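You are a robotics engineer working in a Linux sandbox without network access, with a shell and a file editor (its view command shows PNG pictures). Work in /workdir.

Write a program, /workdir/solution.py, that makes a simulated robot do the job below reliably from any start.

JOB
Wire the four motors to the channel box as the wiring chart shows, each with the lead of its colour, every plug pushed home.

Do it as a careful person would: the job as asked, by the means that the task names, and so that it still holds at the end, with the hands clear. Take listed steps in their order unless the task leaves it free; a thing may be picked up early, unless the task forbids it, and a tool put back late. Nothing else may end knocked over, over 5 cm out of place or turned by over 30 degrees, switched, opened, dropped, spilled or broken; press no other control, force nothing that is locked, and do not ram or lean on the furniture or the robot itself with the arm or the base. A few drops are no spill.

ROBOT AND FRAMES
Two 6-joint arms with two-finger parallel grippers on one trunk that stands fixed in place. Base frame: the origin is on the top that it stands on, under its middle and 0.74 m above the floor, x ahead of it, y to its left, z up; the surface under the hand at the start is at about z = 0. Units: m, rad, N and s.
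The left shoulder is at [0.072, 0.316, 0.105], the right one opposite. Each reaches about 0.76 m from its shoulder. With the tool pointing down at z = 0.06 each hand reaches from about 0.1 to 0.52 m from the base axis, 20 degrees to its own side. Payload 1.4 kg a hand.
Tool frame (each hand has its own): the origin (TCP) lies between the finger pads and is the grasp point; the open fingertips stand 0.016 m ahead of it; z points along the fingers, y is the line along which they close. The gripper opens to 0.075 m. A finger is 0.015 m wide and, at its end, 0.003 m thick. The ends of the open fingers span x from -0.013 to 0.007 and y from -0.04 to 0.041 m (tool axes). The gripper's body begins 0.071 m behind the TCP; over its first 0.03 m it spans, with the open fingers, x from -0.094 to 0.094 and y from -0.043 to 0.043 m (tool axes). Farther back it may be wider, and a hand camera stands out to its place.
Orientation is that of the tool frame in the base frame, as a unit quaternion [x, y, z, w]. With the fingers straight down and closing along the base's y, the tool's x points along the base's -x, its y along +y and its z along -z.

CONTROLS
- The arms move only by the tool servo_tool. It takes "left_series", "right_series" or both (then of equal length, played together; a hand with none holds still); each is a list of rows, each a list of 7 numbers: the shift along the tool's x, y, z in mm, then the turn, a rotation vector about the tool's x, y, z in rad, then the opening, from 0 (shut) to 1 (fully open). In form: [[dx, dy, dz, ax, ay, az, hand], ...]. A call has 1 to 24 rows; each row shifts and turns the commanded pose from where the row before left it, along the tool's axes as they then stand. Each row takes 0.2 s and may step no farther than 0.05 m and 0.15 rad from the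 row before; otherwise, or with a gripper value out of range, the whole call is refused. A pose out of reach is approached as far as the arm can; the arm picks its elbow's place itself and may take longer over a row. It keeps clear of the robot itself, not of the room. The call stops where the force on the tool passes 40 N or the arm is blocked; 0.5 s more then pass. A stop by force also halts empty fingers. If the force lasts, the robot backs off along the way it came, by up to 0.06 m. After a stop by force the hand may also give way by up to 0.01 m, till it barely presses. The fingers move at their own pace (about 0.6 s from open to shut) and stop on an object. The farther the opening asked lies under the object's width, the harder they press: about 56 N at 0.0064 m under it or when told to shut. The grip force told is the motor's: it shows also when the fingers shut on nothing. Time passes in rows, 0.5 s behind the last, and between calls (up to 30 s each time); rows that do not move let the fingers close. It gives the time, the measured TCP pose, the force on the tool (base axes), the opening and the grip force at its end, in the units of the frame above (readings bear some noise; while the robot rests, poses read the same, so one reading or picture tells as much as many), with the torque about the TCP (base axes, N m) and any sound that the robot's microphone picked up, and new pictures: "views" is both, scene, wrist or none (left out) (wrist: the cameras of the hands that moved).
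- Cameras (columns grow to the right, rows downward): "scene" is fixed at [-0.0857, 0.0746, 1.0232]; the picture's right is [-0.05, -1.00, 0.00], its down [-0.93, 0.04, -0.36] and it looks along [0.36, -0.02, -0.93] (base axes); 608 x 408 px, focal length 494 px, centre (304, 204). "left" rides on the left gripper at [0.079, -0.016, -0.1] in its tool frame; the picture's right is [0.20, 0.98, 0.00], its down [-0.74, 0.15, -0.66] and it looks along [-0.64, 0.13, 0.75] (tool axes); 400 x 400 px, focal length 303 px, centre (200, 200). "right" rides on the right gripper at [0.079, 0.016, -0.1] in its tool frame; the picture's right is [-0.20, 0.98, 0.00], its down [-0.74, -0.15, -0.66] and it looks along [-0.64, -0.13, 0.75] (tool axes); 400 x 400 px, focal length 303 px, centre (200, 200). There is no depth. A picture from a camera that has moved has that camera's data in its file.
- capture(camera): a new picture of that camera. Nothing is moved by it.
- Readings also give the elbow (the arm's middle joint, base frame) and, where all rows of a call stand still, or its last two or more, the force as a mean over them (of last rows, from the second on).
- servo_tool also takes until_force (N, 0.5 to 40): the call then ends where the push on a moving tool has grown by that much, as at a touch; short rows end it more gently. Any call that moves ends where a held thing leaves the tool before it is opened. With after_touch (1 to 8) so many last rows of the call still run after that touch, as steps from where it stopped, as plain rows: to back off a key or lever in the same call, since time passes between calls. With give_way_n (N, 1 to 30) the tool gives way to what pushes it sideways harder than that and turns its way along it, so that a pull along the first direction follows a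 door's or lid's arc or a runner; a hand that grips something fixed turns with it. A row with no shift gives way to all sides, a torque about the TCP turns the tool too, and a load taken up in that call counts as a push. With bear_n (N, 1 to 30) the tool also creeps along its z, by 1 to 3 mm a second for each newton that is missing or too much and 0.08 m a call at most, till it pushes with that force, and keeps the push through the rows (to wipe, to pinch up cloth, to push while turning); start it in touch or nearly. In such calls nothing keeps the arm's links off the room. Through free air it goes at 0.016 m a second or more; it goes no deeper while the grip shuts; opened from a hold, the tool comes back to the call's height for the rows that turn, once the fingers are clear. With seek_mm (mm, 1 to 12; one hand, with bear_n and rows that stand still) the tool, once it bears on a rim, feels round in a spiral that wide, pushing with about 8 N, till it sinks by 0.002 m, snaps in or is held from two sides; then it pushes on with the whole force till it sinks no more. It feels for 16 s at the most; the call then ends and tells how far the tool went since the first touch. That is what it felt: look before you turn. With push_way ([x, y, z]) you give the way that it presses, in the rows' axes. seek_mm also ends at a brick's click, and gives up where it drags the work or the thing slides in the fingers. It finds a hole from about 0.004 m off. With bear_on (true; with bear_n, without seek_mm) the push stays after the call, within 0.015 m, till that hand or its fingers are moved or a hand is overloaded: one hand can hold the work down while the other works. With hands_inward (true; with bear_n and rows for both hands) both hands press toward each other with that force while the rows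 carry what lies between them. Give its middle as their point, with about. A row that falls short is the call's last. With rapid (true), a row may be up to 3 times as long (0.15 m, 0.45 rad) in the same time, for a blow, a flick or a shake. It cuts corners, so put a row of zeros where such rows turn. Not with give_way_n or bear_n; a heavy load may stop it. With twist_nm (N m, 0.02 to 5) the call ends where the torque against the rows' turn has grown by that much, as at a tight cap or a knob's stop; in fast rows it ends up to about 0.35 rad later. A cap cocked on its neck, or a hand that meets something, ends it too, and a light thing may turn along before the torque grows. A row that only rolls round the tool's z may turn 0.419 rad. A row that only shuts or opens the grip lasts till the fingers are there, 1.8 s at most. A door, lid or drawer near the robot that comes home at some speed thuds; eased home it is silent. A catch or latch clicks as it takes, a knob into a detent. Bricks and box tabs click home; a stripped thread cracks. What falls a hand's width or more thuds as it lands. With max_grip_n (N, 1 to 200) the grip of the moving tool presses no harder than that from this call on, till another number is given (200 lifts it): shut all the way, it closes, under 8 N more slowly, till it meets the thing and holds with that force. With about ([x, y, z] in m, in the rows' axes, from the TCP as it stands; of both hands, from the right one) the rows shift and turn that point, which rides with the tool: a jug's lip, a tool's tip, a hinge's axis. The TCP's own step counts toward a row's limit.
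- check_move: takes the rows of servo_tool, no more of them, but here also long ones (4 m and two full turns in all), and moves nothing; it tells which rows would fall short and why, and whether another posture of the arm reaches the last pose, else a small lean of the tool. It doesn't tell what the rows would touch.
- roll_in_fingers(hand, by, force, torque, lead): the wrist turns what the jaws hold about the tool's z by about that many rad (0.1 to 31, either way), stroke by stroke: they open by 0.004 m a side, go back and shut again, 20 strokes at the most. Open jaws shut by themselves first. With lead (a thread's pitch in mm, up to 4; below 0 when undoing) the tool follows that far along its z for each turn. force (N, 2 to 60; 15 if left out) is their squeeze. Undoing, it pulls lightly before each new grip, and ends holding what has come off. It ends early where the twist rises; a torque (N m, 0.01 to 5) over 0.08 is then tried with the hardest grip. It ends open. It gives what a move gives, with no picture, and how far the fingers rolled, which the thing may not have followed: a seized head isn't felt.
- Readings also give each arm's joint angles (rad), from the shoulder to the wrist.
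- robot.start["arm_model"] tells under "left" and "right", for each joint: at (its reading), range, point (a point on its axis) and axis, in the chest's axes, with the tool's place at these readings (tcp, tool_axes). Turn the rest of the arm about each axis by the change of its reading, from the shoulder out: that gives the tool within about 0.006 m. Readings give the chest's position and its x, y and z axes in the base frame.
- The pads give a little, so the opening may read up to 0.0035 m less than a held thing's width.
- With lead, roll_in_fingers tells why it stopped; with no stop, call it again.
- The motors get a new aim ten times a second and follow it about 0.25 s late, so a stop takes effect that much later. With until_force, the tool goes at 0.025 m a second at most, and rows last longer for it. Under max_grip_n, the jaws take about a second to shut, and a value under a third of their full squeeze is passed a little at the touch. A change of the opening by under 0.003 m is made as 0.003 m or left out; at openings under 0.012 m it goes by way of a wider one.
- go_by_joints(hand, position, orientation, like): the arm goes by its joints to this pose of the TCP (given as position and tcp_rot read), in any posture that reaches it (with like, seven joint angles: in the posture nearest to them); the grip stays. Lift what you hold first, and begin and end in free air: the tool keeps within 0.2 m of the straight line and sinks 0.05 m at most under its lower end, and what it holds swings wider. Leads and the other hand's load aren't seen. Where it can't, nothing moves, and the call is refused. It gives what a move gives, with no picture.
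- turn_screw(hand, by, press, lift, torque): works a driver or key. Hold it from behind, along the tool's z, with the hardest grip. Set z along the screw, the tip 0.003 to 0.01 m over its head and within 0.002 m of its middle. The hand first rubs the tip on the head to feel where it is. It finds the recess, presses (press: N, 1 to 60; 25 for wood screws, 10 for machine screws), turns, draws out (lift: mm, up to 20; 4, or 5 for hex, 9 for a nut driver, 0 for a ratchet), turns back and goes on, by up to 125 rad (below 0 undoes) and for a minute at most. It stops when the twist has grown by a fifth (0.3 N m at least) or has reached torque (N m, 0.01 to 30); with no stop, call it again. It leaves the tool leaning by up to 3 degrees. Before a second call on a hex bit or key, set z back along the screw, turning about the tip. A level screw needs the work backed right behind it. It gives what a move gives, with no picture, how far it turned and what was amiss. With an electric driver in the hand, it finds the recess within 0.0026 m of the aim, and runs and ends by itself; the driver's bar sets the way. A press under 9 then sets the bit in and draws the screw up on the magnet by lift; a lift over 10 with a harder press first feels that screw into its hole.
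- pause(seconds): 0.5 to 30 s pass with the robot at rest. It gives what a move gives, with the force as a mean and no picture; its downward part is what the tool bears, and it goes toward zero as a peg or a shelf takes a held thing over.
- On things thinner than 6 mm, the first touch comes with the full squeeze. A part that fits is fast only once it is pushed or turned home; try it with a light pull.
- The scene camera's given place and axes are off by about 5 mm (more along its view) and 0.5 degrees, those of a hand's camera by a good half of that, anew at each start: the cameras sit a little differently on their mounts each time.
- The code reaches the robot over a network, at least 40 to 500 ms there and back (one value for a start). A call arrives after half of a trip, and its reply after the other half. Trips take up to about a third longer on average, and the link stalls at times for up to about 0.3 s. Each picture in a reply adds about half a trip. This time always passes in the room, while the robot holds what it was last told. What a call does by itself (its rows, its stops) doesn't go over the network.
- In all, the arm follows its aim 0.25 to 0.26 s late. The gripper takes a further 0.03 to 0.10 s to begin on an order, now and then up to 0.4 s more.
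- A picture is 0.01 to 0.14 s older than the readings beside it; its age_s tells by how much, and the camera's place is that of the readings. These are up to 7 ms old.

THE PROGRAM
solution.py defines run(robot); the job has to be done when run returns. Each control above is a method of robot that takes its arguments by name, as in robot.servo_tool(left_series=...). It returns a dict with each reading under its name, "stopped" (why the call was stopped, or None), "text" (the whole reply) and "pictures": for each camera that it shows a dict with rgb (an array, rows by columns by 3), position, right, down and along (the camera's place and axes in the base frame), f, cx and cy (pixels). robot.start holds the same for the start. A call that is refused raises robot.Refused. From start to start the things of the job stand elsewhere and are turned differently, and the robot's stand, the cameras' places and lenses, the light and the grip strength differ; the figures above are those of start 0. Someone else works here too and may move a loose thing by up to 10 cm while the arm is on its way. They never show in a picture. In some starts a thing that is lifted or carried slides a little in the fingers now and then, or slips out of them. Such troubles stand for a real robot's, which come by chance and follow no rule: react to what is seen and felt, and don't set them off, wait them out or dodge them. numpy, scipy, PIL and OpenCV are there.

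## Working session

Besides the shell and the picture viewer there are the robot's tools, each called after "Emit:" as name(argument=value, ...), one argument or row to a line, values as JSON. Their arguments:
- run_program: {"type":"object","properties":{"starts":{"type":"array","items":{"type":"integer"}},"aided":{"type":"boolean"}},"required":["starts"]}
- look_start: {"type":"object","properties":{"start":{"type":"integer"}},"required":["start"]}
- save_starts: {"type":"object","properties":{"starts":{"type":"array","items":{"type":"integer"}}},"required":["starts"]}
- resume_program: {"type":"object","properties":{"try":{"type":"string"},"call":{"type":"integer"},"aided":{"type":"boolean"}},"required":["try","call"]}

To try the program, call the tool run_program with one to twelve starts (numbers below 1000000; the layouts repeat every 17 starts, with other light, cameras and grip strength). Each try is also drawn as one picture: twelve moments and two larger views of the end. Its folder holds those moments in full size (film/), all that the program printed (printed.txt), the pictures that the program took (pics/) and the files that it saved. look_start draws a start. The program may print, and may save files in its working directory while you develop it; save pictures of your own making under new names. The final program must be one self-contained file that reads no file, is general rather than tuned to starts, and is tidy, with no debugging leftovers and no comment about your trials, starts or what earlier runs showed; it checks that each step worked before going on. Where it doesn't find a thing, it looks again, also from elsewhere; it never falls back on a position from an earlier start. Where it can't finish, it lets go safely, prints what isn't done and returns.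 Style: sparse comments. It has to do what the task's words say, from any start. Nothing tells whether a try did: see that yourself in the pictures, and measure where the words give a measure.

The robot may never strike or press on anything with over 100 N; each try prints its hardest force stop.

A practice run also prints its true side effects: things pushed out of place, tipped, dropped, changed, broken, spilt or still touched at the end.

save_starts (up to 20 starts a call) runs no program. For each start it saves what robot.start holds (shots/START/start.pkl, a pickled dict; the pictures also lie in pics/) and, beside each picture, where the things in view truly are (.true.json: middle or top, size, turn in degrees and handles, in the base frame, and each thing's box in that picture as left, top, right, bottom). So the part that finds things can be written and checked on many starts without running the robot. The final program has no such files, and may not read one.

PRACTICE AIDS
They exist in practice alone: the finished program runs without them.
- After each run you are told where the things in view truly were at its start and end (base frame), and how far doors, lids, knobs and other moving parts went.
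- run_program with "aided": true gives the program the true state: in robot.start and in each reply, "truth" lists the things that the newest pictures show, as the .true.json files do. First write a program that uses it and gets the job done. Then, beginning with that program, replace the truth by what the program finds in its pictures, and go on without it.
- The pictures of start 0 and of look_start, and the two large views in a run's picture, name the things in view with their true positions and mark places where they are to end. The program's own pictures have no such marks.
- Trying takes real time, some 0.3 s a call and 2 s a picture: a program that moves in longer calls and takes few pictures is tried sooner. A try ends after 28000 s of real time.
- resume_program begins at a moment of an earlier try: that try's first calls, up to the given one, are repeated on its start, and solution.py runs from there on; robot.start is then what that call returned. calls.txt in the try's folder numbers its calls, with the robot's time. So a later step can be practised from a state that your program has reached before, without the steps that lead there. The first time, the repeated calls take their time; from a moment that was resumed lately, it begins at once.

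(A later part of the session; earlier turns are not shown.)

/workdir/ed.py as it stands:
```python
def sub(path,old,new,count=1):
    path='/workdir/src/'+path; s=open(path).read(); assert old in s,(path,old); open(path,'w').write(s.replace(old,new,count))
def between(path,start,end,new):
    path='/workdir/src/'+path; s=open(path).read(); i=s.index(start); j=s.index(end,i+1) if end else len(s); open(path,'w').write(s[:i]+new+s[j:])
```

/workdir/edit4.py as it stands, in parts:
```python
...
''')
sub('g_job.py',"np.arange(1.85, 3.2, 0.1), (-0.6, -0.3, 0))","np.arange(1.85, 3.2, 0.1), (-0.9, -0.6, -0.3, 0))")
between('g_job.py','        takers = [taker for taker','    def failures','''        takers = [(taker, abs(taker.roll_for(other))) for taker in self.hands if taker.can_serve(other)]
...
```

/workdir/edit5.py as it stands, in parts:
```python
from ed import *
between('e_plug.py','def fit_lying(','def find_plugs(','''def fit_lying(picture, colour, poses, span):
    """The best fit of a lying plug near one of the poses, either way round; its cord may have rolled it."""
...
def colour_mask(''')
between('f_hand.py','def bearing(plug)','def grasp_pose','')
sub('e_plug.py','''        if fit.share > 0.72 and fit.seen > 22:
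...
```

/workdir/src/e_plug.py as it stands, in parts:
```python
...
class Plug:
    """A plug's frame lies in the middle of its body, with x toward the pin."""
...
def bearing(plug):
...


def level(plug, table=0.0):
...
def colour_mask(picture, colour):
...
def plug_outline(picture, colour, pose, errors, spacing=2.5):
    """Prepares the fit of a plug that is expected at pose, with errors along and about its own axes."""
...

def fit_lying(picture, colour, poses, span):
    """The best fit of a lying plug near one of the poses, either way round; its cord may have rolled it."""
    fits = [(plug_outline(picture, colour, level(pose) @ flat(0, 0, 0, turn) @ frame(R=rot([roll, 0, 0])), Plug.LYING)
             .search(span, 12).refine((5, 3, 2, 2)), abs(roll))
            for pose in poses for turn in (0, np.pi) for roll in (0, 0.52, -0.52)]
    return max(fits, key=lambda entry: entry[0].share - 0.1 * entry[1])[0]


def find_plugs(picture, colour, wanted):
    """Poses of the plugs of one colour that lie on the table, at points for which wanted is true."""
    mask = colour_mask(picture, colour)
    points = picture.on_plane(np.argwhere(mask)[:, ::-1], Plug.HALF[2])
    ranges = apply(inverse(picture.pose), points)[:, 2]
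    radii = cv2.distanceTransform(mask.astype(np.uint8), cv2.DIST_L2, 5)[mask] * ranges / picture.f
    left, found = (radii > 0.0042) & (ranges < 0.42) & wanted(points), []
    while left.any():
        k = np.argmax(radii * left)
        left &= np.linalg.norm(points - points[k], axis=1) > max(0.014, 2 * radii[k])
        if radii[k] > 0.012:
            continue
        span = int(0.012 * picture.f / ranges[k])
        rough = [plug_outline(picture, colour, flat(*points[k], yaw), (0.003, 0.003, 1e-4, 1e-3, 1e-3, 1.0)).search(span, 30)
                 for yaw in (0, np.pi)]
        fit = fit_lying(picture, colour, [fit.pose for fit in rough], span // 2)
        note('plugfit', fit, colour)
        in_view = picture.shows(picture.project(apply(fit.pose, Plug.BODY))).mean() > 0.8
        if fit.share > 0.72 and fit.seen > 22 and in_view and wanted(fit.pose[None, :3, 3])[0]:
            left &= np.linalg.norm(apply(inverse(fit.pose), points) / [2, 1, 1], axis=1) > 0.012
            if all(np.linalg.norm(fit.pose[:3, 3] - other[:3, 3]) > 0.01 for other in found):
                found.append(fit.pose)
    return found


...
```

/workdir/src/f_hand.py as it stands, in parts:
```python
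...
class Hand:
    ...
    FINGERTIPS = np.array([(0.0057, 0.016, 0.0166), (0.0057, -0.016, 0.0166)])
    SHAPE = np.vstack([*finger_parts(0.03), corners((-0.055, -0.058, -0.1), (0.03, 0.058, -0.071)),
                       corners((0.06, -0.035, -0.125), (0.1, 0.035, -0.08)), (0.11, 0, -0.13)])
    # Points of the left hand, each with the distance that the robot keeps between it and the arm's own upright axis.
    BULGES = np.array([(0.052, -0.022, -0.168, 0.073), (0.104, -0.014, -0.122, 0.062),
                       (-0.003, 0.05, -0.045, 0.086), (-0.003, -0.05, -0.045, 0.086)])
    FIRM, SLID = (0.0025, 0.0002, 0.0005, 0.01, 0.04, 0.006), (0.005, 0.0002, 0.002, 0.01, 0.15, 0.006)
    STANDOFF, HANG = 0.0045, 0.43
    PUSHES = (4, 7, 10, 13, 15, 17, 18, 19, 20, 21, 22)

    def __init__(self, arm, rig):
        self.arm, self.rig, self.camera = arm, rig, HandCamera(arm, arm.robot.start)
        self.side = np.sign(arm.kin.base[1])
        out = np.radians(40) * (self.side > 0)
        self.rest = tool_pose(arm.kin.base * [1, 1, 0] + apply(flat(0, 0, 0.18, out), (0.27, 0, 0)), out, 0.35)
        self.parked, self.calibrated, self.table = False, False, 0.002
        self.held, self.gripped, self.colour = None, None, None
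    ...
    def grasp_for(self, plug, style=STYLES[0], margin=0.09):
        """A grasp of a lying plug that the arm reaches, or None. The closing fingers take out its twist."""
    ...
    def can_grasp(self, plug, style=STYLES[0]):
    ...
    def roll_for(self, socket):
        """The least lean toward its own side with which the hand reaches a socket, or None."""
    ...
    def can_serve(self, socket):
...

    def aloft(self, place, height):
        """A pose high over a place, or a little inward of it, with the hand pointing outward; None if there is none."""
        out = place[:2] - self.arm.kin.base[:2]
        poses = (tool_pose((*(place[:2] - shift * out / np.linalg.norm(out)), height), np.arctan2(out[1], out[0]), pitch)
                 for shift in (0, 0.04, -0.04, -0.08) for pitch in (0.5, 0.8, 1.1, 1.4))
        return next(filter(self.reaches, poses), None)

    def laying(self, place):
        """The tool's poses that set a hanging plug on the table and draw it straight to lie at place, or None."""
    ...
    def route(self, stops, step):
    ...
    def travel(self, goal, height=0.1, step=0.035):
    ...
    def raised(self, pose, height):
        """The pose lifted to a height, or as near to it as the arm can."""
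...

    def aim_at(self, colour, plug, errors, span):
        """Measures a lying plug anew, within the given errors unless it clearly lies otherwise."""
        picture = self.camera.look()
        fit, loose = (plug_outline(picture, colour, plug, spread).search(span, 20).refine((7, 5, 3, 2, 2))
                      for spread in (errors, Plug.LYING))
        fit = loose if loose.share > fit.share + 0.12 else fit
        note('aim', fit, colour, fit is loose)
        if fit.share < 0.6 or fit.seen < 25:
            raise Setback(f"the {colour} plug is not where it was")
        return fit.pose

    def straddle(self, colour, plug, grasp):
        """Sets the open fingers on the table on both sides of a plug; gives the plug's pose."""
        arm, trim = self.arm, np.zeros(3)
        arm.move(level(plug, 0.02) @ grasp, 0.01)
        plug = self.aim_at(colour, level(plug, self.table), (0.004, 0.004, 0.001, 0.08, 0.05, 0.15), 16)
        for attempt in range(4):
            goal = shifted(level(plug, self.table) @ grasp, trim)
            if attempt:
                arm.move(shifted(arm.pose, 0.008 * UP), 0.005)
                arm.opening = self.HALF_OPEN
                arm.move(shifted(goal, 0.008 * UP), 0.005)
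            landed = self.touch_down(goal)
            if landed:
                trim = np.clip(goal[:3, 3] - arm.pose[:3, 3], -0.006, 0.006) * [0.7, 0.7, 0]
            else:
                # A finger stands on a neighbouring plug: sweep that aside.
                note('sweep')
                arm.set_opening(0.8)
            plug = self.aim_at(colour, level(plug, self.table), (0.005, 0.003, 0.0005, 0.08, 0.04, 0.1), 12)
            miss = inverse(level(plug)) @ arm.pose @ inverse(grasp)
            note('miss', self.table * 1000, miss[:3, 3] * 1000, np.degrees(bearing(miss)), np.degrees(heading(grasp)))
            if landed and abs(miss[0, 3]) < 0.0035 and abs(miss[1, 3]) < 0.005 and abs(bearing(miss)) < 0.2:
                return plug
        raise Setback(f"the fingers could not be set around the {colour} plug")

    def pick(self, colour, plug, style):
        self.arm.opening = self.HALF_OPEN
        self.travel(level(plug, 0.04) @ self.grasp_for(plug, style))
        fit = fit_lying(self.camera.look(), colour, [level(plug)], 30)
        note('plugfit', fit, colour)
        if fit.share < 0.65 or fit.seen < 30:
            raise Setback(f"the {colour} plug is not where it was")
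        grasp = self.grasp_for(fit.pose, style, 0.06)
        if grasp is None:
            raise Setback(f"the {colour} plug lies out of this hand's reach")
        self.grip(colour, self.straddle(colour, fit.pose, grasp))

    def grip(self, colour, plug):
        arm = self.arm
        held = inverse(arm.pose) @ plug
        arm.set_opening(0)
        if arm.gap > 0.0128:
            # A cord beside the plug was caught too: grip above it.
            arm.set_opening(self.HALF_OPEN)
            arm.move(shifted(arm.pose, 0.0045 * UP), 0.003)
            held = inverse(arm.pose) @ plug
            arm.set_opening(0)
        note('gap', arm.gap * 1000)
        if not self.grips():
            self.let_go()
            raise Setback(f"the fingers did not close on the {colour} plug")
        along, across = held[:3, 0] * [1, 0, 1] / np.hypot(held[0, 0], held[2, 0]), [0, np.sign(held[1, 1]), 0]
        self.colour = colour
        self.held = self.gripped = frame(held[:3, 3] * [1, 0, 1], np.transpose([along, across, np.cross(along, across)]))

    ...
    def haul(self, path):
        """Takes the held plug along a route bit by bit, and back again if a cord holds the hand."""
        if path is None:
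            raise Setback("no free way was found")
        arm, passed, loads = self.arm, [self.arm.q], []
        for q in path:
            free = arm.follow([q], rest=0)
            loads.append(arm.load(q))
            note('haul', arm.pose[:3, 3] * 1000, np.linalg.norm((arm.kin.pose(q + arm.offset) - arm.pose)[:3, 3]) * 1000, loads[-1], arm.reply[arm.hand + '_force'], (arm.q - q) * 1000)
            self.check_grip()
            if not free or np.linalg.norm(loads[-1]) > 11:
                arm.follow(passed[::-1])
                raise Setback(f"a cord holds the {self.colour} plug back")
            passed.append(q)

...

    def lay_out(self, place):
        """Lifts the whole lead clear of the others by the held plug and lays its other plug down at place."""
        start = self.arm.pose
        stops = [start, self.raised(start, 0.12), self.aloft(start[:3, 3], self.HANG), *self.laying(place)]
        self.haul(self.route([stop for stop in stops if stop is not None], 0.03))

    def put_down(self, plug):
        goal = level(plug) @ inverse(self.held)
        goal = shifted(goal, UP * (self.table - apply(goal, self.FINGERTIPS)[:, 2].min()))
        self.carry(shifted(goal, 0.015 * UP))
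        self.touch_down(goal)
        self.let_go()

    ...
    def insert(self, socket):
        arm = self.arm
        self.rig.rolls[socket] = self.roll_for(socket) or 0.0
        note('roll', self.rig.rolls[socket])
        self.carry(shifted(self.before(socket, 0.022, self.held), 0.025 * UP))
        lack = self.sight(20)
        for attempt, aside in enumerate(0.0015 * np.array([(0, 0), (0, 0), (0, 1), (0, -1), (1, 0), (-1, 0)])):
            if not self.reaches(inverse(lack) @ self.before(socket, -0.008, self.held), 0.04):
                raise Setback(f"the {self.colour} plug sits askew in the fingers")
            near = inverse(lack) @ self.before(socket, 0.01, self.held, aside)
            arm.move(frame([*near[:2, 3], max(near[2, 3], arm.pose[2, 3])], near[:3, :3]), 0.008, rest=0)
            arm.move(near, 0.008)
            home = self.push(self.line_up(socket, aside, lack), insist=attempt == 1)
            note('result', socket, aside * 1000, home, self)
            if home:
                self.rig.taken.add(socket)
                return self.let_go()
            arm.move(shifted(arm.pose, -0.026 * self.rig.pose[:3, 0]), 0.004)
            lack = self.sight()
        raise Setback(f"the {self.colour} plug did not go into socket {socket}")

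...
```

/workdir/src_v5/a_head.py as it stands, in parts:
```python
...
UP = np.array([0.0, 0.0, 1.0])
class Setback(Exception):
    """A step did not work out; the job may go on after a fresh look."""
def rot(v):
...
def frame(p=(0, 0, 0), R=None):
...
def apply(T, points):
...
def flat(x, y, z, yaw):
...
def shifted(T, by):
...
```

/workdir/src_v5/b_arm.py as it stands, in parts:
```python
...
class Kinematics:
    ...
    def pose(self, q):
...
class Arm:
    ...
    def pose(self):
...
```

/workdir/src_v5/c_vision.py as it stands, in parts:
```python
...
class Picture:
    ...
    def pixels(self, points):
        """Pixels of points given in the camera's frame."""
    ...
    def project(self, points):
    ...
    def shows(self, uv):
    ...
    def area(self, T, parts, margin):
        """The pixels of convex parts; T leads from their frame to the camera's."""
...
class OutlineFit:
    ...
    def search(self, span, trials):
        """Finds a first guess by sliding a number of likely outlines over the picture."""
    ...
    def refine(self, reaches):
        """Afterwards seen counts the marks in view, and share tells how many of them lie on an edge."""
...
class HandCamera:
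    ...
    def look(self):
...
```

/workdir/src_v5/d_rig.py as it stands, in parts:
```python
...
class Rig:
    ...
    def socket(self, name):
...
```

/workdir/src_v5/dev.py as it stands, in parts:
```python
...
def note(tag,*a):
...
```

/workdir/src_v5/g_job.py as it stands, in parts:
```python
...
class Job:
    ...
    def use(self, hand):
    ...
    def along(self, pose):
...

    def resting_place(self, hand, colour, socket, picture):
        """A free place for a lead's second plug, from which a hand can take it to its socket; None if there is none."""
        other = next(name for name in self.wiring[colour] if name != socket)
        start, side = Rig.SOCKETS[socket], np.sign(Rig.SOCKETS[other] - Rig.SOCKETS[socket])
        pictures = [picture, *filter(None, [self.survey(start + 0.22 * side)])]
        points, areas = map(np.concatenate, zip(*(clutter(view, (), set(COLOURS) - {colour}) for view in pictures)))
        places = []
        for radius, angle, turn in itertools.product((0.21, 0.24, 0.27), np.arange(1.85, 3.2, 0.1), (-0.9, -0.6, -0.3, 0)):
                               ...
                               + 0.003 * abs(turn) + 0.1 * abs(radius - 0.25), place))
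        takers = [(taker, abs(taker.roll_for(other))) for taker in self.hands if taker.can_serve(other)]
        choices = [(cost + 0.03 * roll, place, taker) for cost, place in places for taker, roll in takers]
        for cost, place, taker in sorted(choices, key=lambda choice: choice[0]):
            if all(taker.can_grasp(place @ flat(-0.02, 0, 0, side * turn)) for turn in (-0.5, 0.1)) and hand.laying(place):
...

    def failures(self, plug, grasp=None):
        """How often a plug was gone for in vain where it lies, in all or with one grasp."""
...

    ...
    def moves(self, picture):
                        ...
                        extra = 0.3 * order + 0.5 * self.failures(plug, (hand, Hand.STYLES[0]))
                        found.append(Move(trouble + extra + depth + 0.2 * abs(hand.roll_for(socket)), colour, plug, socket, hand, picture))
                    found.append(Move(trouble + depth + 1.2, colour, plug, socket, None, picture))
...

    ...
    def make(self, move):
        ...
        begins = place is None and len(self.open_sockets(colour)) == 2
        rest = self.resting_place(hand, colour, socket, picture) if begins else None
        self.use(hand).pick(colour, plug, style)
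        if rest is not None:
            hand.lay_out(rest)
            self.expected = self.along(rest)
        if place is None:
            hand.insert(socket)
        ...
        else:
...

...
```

```bash
cd /workdir && cat > edit6.py <<'E'
from ed import *
between('e_plug.py','def fit_lying(','def find_plugs(','''def fit_lying(picture, colour, poses, span):
    """The best fit of a lying plug near one of the poses; its cord may have rolled it."""
    fits = [(plug_outline(picture, colour, level(pose) @ frame(R=rot([roll, 0, 0])), Plug.LYING)
             .search(span, 12).refine((5, 3, 2, 2)), abs(roll)) for pose in poses for roll in (0, 0.52, -0.52)]
    return max(fits, key=lambda entry: entry[0].share - 0.1 * entry[1])[0]


def is_plug(fit, colour, least):
    """Whether at least this share of a fit lies on edges, and its body is in view and of the colour."""
    picture, T = fit.picture, fit.place(fit.x)
    return (fit.share > least and fit.seen > 22 and picture.shows(picture.pixels(apply(T, Plug.BODY))).mean() > least
            and colour_mask(picture, colour)[picture.area(T, [Plug.BODY], 0)].mean() > 0.45)


''')
sub('e_plug.py','''[fit.pose for fit in rough], span // 2)''','''[fit.pose @ flat(0, 0, 0, turn) for fit in rough for turn in (0, np.pi)], span // 2)''')
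sub('e_plug.py','''        in_view = picture.shows(picture.project(apply(fit.pose, Plug.BODY))).mean() > 0.8
        if fit.share > 0.72 and fit.seen > 22 and in_view and wanted(fit.pose[None, :3, 3])[0]:
''','''        if is_plug(fit, colour, 0.73) and wanted(fit.pose[None, :3, 3])[0]:
''')
between('f_hand.py','    def aim_at(','    def straddle(','''    def aim_at(self, colour, plug, errors, span, turns=(0,)):
        """Measures a lying plug anew: within the given errors, unless it clearly lies otherwise."""
        picture = self.camera.look()
        plug = shifted(plug, UP * (self.table - apply(plug, Plug.BODY)[:, 2].min()))
        near = plug_outline(picture, colour, plug, errors).search(span // 2, 12).refine((4, 3, 2, 2))
        far = fit_lying(picture, colour, [plug @ flat(0, 0, 0, turn) for turn in turns], span)
        fit = far if far.share > max(0.75, near.share + 0.12) else near
        note('aim', fit, colour, fit is far)
        if not is_plug(fit, colour, 0.47):
            raise Setback(f"the {colour} plug is not where it was")
        return fit.pose

''')
sub('f_hand.py','''self.aim_at(colour, level(plug, self.table), (0.004, 0.004, 0.001, 0.08, 0.05, 0.15), 16)''','''self.aim_at(colour, plug, (0.003, 0.003, 0.001, 0.1, 0.05, 0.12), 16)''')
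sub('f_hand.py','''self.aim_at(colour, level(plug, self.table), (0.005, 0.003, 0.0005, 0.08, 0.04, 0.1), 12)''','''self.aim_at(colour, plug, (0.004, 0.003, 0.0005, 0.1, 0.04, 0.1), 14)''')
between('f_hand.py','    def pick(','    def grip(','''    def pick(self, colour, plug, style):
        self.arm.opening, grasp = self.HALF_OPEN, self.grasp_for(plug, style)
        for _ in range(3):
            self.travel(level(plug, 0.04) @ grasp)
            expected, plug = plug, self.aim_at(colour, plug, Plug.LYING, 30, (0, np.pi))
            grasp = self.grasp_for(plug, style, 0.06)
            if grasp is None:
                raise Setback(f"the {colour} plug lies out of this hand's reach")
            if expected[:3, 0] @ plug[:3, 0] > 0.8:
                return self.grip(colour, self.straddle(colour, plug, grasp))
        raise Setback(f"the {colour} plug is not seen clearly")

''')
sub('f_hand.py','np.linalg.norm(loads[-1]) > 11','np.linalg.norm(loads[-1]) > 7.5')
between('f_hand.py','    def lay_out(','    def put_down(','''    def lay_out(self, places):
        """Lifts the whole lead clear of the others by the held plug and lays its other plug down; tells at which place."""
        start = self.arm.pose
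        for place in places:
            stops = [start, self.raised(start, 0.12), self.aloft(start[:3, 3], self.HANG), *self.laying(place)]
            path = self.route([stop for stop in stops if stop is not None], 0.03)
            if path:
                note('place', place[:2, 3] * 1000, np.degrees(bearing(place)))
                self.haul(path)
                return place
        return None

''')
sub('g_job.py','''    def resting_place(self, hand, colour, socket, picture):
        """A free place for a lead's second plug, from which a hand can take it to its socket; None if there is none."""''','''    def resting_places(self, hand, colour, socket, picture):
        """Places for a lead's second plug from which a hand can take it to its socket, the freest first."""''')
between('g_job.py','        for cost, place, taker in sorted(choices','    def failures(','''        return (place for _, place, taker in sorted(choices, key=lambda choice: choice[0]) if hand.laying(place)
                and all(taker.can_grasp(place @ flat(-0.02, 0, 0, side * turn)) for turn in (-0.5, 0.1)))

''')
sub('g_job.py','''        rest = self.resting_place(hand, colour, socket, picture) if begins else None
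        self.use(hand).pick(colour, plug, style)
        if rest is not None:
            hand.lay_out(rest)
            self.expected = self.along(rest)
''','''        rests = self.resting_places(hand, colour, socket, picture) if begins else ()
        self.use(hand).pick(colour, plug, style)
        rest = hand.lay_out(rests)
        if rest is not None:
            self.expected = self.along(rest)
''')
E
python edit6.py; sh mk.sh; W=150 N=60 sh lg.sh 033_start25 "do|SETBACK|place|option red|result"
```

```text
== runs/033_start25
24 53 option red WINCH [255.3 97.4 5.8] 90.11 22.93 ['right'] 0.9173
24 53 option red 2 [255.3 97.4 5.8] 90.11 22.93 [] 0.9173
24 53 option red WINCH [294.7 97.8 6.1] 91.8 2.534 ['right'] 0.1013
24 53 option red 2 [294.7 97.8 6.1] 91.8 2.534 [] 0.1013
24 53 do red WINCH right [294.7 97.8] 91.8 0.1984
77 148 result WINCH [0.000 0.000] True err red right [0.438 0.118 -0.371] [-0.2 0.8 0.3] seated [0.488 -0.016 -0.127] held [-1.0 -0.1 -0.1] [-0.045 0.
81 158 option red 2 [255.7 95.1 5.6] 75.9 12.39 [] 0.4955
83 162 option red 2 [255.6 95.1 5.3] 75.8 14.65 [] 0.5861
91 188 option red 2 [255.7 96.2 5.6] 76.5 12.19 [] 0.4876
97 206 do green 3 left [333.8 504.4] 103.3 0.8655
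100 214 place [318.9 395.6] 93.37 left 26.36
168 304 result 3 [0.000 0.000] True err green left [0.308 -0.288 -0.448] [-0.1 0.7 -0.4] seated [0.305 -0.128 -0.057] held [1.1 -0.1 -0.3] [0.0 -0.8 0
172 314 do green FAN left [287.2 410.1] 72.33 0.1101
211 371 result FAN [0.000 0.000] True err green left [0.467 0.239 0.278] [0.381 0.209 0.276] seated [0.148 0.210 0.512] held [-1.5 -0.1 -0.5] [-0.1 -1
216 383 option red 2 [256.6 96.2 5.6] 75.75 14.52 [] 0.5809
224 408 option red 2 [256.1 97.8 5.3] 76.07 12.59 [] 0.5036
230 426 do blue 1 left [250.5 506.9] 88.32 0.9496
233 434 place [326.0 539.9] 104.7 left 3.174
299 521 result 1 [0.000 0.000] True err blue left [0.9 -0.3 -0.3] [-0.4 0.4 -0.6] seated [0.8 -0.0 0.0] held [-2.6 -0.1 -0.5] [-0.066 -0.581 0.212]
303 531 do blue LEFT left [279.2 524.6] 77.46 0.1208
348 597 result LEFT [0.000 0.000] True err blue left [3.0 0.6 -1.2] [0.5 0.8 -0.1] seated [2.6 0.7 -0.7] held [-0.8 -0.1 -0.6] [-0.1 -1.3 0.3]
353 610 option red 2 [256.7 94.7 5.5] 75.67 14.29 [] 0.5715
359 627 option red 2 [256.3 96.4 5.4] 76.33 14.26 [] 0.5706
368 652 do black RIGHT right [238.3 187.0] 105.2 1.154
370 655 place [181.4 110.3] 122.1 right 27.76
451 770 result RIGHT [0.000 0.000] True err black right [1.9 0.7 -1.0] [-0.1 0.8 0.2] seated [2.0 0.6 -0.7] held [-2.1 -0.1 -0.6] [-0.110 0.094 -0.056
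455 780 option red 2 [269.4 125.7 5.9] 66.74 0 ['left'] 0
455 780 do red 2 left [269.4 125.7] 66.74 0.1223
497 847 result 2 [0.000 0.000] True err red left [0.9 -0.2 0.1] [-0.3 0.6 -0.6] seated [0.9 0.0 0.2] held [5.0 -0.0 -0.1] [-0.1 -2.0 0.2]
502 859 do black 4 right [155.2 95.4] 106.1 0.3784
549 930 result 4 [0.000 0.000] False held [0.8 0.0 -0.6] [0.045 0.359 0.033]
566 958 result 4 [0.000 0.000] True err black right [2.0 0.3 -1.1] [-0.3 0.8 -0.0] seated [2.3 0.3 -0.9] held [0.6 0.0 -0.6] [0.0 0.7 -0.1]
```

```bash
cd /workdir && cat > edit7.py <<'E'
from ed import *
between('g_job.py','        takers = [(taker, abs(taker.roll_for','        return (place for _','''        takers = [(taker, 0.03 * abs(taker.roll_for(other)) if taker.can_serve(other) else 0.3) for taker in self.hands]
        choices = [(cost + extra, place, taker) for cost, place in places for taker, extra in takers]
''')
sub('g_job.py','''from which a hand can take it to its socket, the freest first."""''','''from which a hand can take it on, the best first."""''')
E
python edit7.py; sh mk.sh; grep -E " (roll|line|set|result|do) " runs/033_start29/out.txt | cut -c1-75 | awk '{printf "%s | ", $0} /result/{print ""}' | sed -E 's/[0-9]+ [0-9]+ line //g' | cut -c1-330 | head -20
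```

```text
24 59 do black RIGHT right [293.5 64.5] 76.98 0.3201 | 69 124 roll 0 | [5.1 1.0 0.8] | [5.6 1.9 3.6] | [5.7 -1.8 -1.6] | [3.5 1.5 -1.4] | [4.5 0.6 -1.1] | [4.6 0.3 -1.1] | [4.3 0.1 0.6] | 92 163 set [-0.137 0.097 0.376] | 101 176 result RIGHT [0.000 0.000] True err black right [0.458 0.210 -0.446 | 
105 185 do red WINCH left [308.7 -21.6] 35.13 0.1016 | 172 285 roll 0 | [6.0 -0.4 -4.0] | [4.6 -0.0 -0.4] | 191 314 set [0.8 -1.8 2.7] | 196 321 result WINCH [0.000 0.000] False held [0.8 0.0 -0.4] [0.068 0.008 - | 
[7.7 1.1 -3.2] | [4.5 0.1 -1.5] | [4.2 0.3 -0.9] | [4.3 0.8 -1.0] | [5.5 -1.6 2.7] | [3.9 1.5 -1.7] | [3.9 -1.4 -0.4] | 209 348 set [0.3 -3.1 0.9] | 222 367 result WINCH [0.000 0.000] True err red left [0.9 0.0 0.5] [0.3 0.6 | 
227 381 do red 2 right [273.4 137.7] 83.63 0.1452 | 244 410 roll 0 | [4.4 -1.8 -7.1] | [5.1 0.6 1.5] | [2.9 0.8 -0.7] | [4.9 0.3 1.2] | [4.2 -1.1 -0.4] | [6.0 1.1 4.8] | [4.7 1.1 2.3] | 272 456 set [1.0 2.4 0.7] | 277 464 result 2 [0.000 0.000] False held [0.506 -0.021 -0.280] [-0.051 -0. | 
[5.9 -2.7 -6.5] | [5.1 -0.1 -1.2] | [3.9 -0.3 -2.1] | [3.8 -1.0 -2.4] | [5.4 1.1 1.7] | [3.9 0.5 0.4] | 289 488 set [0.6 2.6 4.5] | 301 506 result 2 [0.000 0.000] False held [0.6 0.0 -0.4] [-0.051 -0.263 0.0 | 
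[6.0 -2.6 -5.2] | [2.6 -0.8 -4.3] | [5.2 -0.2 0.1] | 310 524 set [0.7 1.9 4.3] | 315 532 result 2 [0.0 1.5] False held [0.492 -0.022 -0.343] [-0.014 -0.096  | 
[4.8 -1.6 -6.4] | [4.6 0.7 -1.1] | [4.3 0.9 0.1] | [5.5 -0.5 -0.1] | 325 552 set [0.7 -2.3 0.6] | 330 560 result 2 [0.0 -1.5] False held [0.360 -0.003 -0.298] [-0.029 -0.057 | 
[5.1 -2.3 -6.0] | [5.0 -0.4 -1.0] | [3.8 -0.7 -1.3] | [3.8 0.8 0.0] | [4.2 -0.2 -1.6] | [4.6 0.8 1.0] | [5.1 0.7 0.2] | 343 587 set [1.1 1.6 -0.4] | 352 600 result 2 [1.5 0.0] True err red right [-0.334 0.193 0.290] [-1.0 1. | 
356 609 do black 4 right [213.2 48.9] 76.16 0.2046 | 369 631 roll 0 | [6.6 -2.0 -2.5] | [4.0 0.4 1.4] | [4.3 0.7 -0.3] | [4.2 -0.0 -1.5] | [4.6 0.3 0.7] | 394 670 set [-1.2 -0.2 1.0] | 403 683 result 4 [0.000 0.000] True err black right [2.3 0.5 -1.0] [-0.3 0. | 
```

```bash
cd /workdir && grep -E "^LAG (18[6-9]|19[01]|20[2-9]|26[4-9]|27[0-2]|28[2-9]|30[7-9]|310) " runs/033_start29/replies.txt | sed 's/\.0,/,/g'; grep -A12 -E "^--- 289 " runs/033_start29/replies.txt | cut -c1-200
```

```text
LAG 186 left q [1, 0.83, 0.92, 1.14, 2.06, 0.91] lag [-4, 28, -22, -28, 25, -17.0]
LAG 187 left q [1, 0.82, 1.02, 1.05, 2.06, 0.91] lag [-2, 27, 20, -26, 21, -17.0]
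LAG 188 left q [0.99, 0.84, 0.99, 1.06, 2.07, 0.9] lag [-8, 30, -26, 18, -22, -13.0]
LAG 189 left q [0.99, 0.84, 0.99, 1.06, 2.07, 0.9] lag [-8, 30, -25, 17, -22, -13.0]
LAG 190 left q [0.99, 0.86, 0.96, 1.08, 2.05, 0.89] lag [-7, 30, -28, 21, -21, -13.0]
LAG 191 left q [0.98, 0.88, 0.92, 1.1, 2.04, 0.87] lag [-8, 31, -34, 11, -12, -9.0]
LAG 202 left q [1, 0.84, 1, 1.06, 2.06, 0.9] lag [-7, 29, -26, 18, -22, -16.0]
LAG 203 left q [0.99, 0.86, 0.96, 1.08, 2.06, 0.89] lag [-5, 30, -26, 19, -19, -10.0]
LAG 204 left q [0.99, 0.86, 0.96, 1.07, 2.06, 0.89] lag [-5, 33, -30, 24, -18, -6.0]
LAG 205 left q [0.99, 0.86, 0.96, 1.08, 2.06, 0.89] lag [-6, 31, -26, 22, -20, -11.0]
LAG 206 left q [0.99, 0.86, 0.97, 1.08, 2.06, 0.89] lag [-6, 33, -40, 26, -21, -11.0]
LAG 207 left q [0.99, 0.86, 0.95, 1.09, 2.06, 0.89] lag [-6, 28, -20, 19, -19, -11.0]
LAG 208 left q [0.99, 0.86, 0.96, 1.09, 2.06, 0.9] lag [-3, 31, -26, 17, -19, -14.0]
LAG 209 left q [0.98, 0.88, 0.91, 1.11, 2.05, 0.88] lag [-7, 30, -24, -1, -19, -13.0]
LAG 264 right q [1, 0.82, 1, 0.99, 1.97, 0.99] lag [-10, 31, -21, 21, -17, -16.0]
LAG 265 right q [1, 0.82, 1, 0.99, 1.97, 0.99] lag [-10, 31, -22, 21, -17, -16.0]
LAG 266 right q [1, 0.83, 1, 0.99, 1.97, 0.99] lag [-10, 27, -27, 23, -17, -15.0]
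LAG 267 right q [0.99, 0.83, 0.99, 1, 1.96, 0.99] lag [-5, 24, -16, 15, -14, -17.0]
LAG 268 right q [1, 0.83, 1, 0.99, 1.97, 0.98] lag [-8, 23, -20, 17, -16, -13.0]
LAG 269 right q [1, 0.83, 0.99, 1, 1.96, 0.99] lag [-8, 20, -10, 13, -14, -17.0]
LAG 270 right q [1, 0.83, 1.01, 0.98, 1.97, 0.99] lag [-10, 20, -29, 23, -18, -16.0]
LAG 271 right q [0.99, 0.82, 1.02, 0.98, 1.96, 0.98] lag [-7, 28, -40, 32, -13, -14.0]
LAG 272 right q [0.98, 0.86, 0.95, 1.03, 1.95, 0.97] lag [-9, 16, -6, -12, -6, -14.0]
LAG 282 right q [1, 0.82, 0.99, 1, 1.97, 0.99] lag [-8, 22, -12, 10, -16, -15.0]
LAG 283 right q [1, 0.82, 0.99, 1, 1.97, 0.99] lag [-8, 23, -14, 11, -16, -14.0]
LAG 284 right q [1, 0.83, 0.99, 1, 1.96, 0.99] lag [-9, 22, -14, 9, -15, -19.0]
LAG 285 right q [0.99, 0.82, 1, 0.99, 1.96, 0.98] lag [-7, 29, -21, 18, -15, -14.0]
LAG 286 right q [0.99, 0.83, 0.99, 0.99, 1.96, 0.98] lag [-7, 29, -17, 17, -14, -13.0]
LAG 287 right q [1, 0.83, 1.01, 0.99, 1.96, 0.99] lag [-8, 31, -31, 22, -15, -15.0]
LAG 288 right q [0.99, 0.83, 1, 1, 1.96, 0.98] lag [-4, 28, -22, 17, -9, -11.0]
LAG 289 right q [0.98, 0.85, 0.97, 1.01, 1.96, 0.98] lag [-9, 26, -31, 10, -11, -18.0]
LAG 307 right q [1, 0.82, 0.99, 1, 1.97, 0.99] lag [-7, 21, -16, 13, -16, -19.0]
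LAG 308 right q [0.99, 0.83, 0.99, 1, 1.96, 0.98] lag [-5, 26, -13, 16, -14, -14.0]
LAG 309 right q [1, 0.83, 1, 1, 1.96, 0.99] lag [-7, 25, -18, 17, -14, -14.0]
LAG 310 right q [0.99, 0.85, 0.96, 1.02, 1.96, 0.98] lag [-9, 21, -22, 8, -10, -18.0]
--- 289 servo_tool {'right_series': 8}
clock: 488.3
left_position: [0.2405, 0.4722, 0.1699]
left_tcp_rot: [-0.346, 0.929, 0.068, 0.111]
left_force: [-1.4, -0.8, -1.6]
left_mean force: [-0.83, -1.04, -1.06]
left_wrist_torque: [0.12, 0.0, 0.07]
left_finger_gap: 0.0299
left_grasp_force: 0.1
left_joint angles: [-0.728, -0.141, 0.0, 1.766, 1.258, 1.616, -0.021]
left_elbow: [0.0471, 0.2881, 0.3661]
right_position: [0.3719, 0.1173, 0.0376]
right_tcp_rot: [0.026, 0.97, 0.019, 0.24]
```

```bash
cd /workdir && cat > t30.py <<'E'
import glob,re,numpy as np,collections
np.set_printoptions(suppress=True,precision=1,linewidth=200)
R=collections.defaultdict(list); A=[]
for d in sorted(glob.glob('runs/03[0-9]*')+glob.glob('runs/02[89]*')):
    for l in open(d+'/out.txt'):
        w=l.split()
        if len(w)<3: continue
        if w[2]=='do': hand=w[5]; n=0
        if w[2]=='wiring': place=[float(x) for x in re.findall(r'-?\d+\.\d+',l.split('}')[1])]
        if w[2]=='line': n+=1; last=[float(x) for x in re.findall(r'-?\d+\.\d+',l.split('line')[1])]
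        if w[2]=='set': e=[float(x) for x in re.findall(r'-?\d+\.\d+',l.split('set')[1])]
        if w[2]=='result':
            ok=' True ' in l; sy={"FAN": 0.205, "LEFT": 0.13, "1": 0.06, "2": 0.02, "3": -0.02, "4": -0.06, "RIGHT": -0.13, "WINCH": -0.205}[w[3]]
            reach=np.hypot(place[0]-0.072,place[1]+sy-0.316*(1 if hand=='left' else -1))
            aside=[float(x) for x in re.findall(r'-?\d+\.\d+',l.split('result')[1])[:2]]
            A.append((reach,ok,np.hypot(*e[1:]),n,np.hypot(*last[1:]),np.hypot(*aside),np.hypot(e[1]-aside[0],e[2]-aside[1]))); n=0
A=np.array(A)
for lo,hi in ((0,.3),(.3,.36),(.36,.42),(.42,.48),(.48,.53),(.53,.56),(.56,.7)):
    S=A[(A[:,0]>=lo)&(A[:,0]<hi)]
    if len(S): print(lo,len(S),'ok %.2f'%S[:,1].mean(),'set err',np.percentile(S[:,2],[50,90]),'runs %.1f'%S[:,3].mean())
for lo,hi in ((0,.5),(.5,1),(1,1.5),(1.5,2),(2,2.5),(2.5,3),(3,9)):
    S=A[(A[:,6]>=lo)&(A[:,6]<hi)]
    if len(S): print('err',lo,len(S),'ok %.2f'%S[:,1].mean())
E
python t30.py
```

```text
0 14 ok 1.00 set err [0.8 1.9] runs 3.2
0.3 64 ok 0.95 set err [0.6 1.5] runs 3.8
0.36 63 ok 0.81 set err [0.6 1.5] runs 3.8
0.42 43 ok 0.84 set err [1.3 3.6] runs 4.5
0.48 29 ok 0.69 set err [2.2 5.2] runs 3.8
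0.53 17 ok 0.53 set err [2.4 4.9] runs 5.1
0.56 14 ok 0.43 set err [3.4 4.9] runs 4.6
err 0 68 ok 0.99
err 0.5 68 ok 0.93
err 1 34 ok 0.94
err 1.5 15 ok 0.87
err 2 11 ok 0.82
err 2.5 7 ok 0.71
err 3 41 ok 0.20
```

```bash
cd /workdir && cat > edit8.py <<'E'
from ed import *
sub('f_hand.py','''    def aloft(self''','''    def stretch(self, socket):
        """How far a socket lies beyond the range in which the arm moves finely."""
        return max(0.0, np.linalg.norm(apply(self.rig.pose, self.rig.socket(socket)) - self.arm.kin.base) - 0.42)

    def aloft(self''')
sub('f_hand.py','''0.0015 * np.array([(0, 0), (0, 0), (0, 1), (0, -1), (1, 0), (-1, 0)])''','''self.ASIDES''')
sub('f_hand.py','''    PUSHES =''','''    ASIDES = 0.0015 * np.array([(0, 0), (0, 0), (0, 0), (0, 1), (0, -1), (1, 0), (-1, 0), (0, 0)])
    PUSHES =''')
sub('g_job.py','0.03 * abs(taker.roll_for(other))','0.08 * taker.stretch(other)')
sub('g_job.py','0.2 * abs(hand.roll_for(socket))','hand.stretch(socket)')
E
python edit8.py; sh mk.sh
```

```text
(no output)
```

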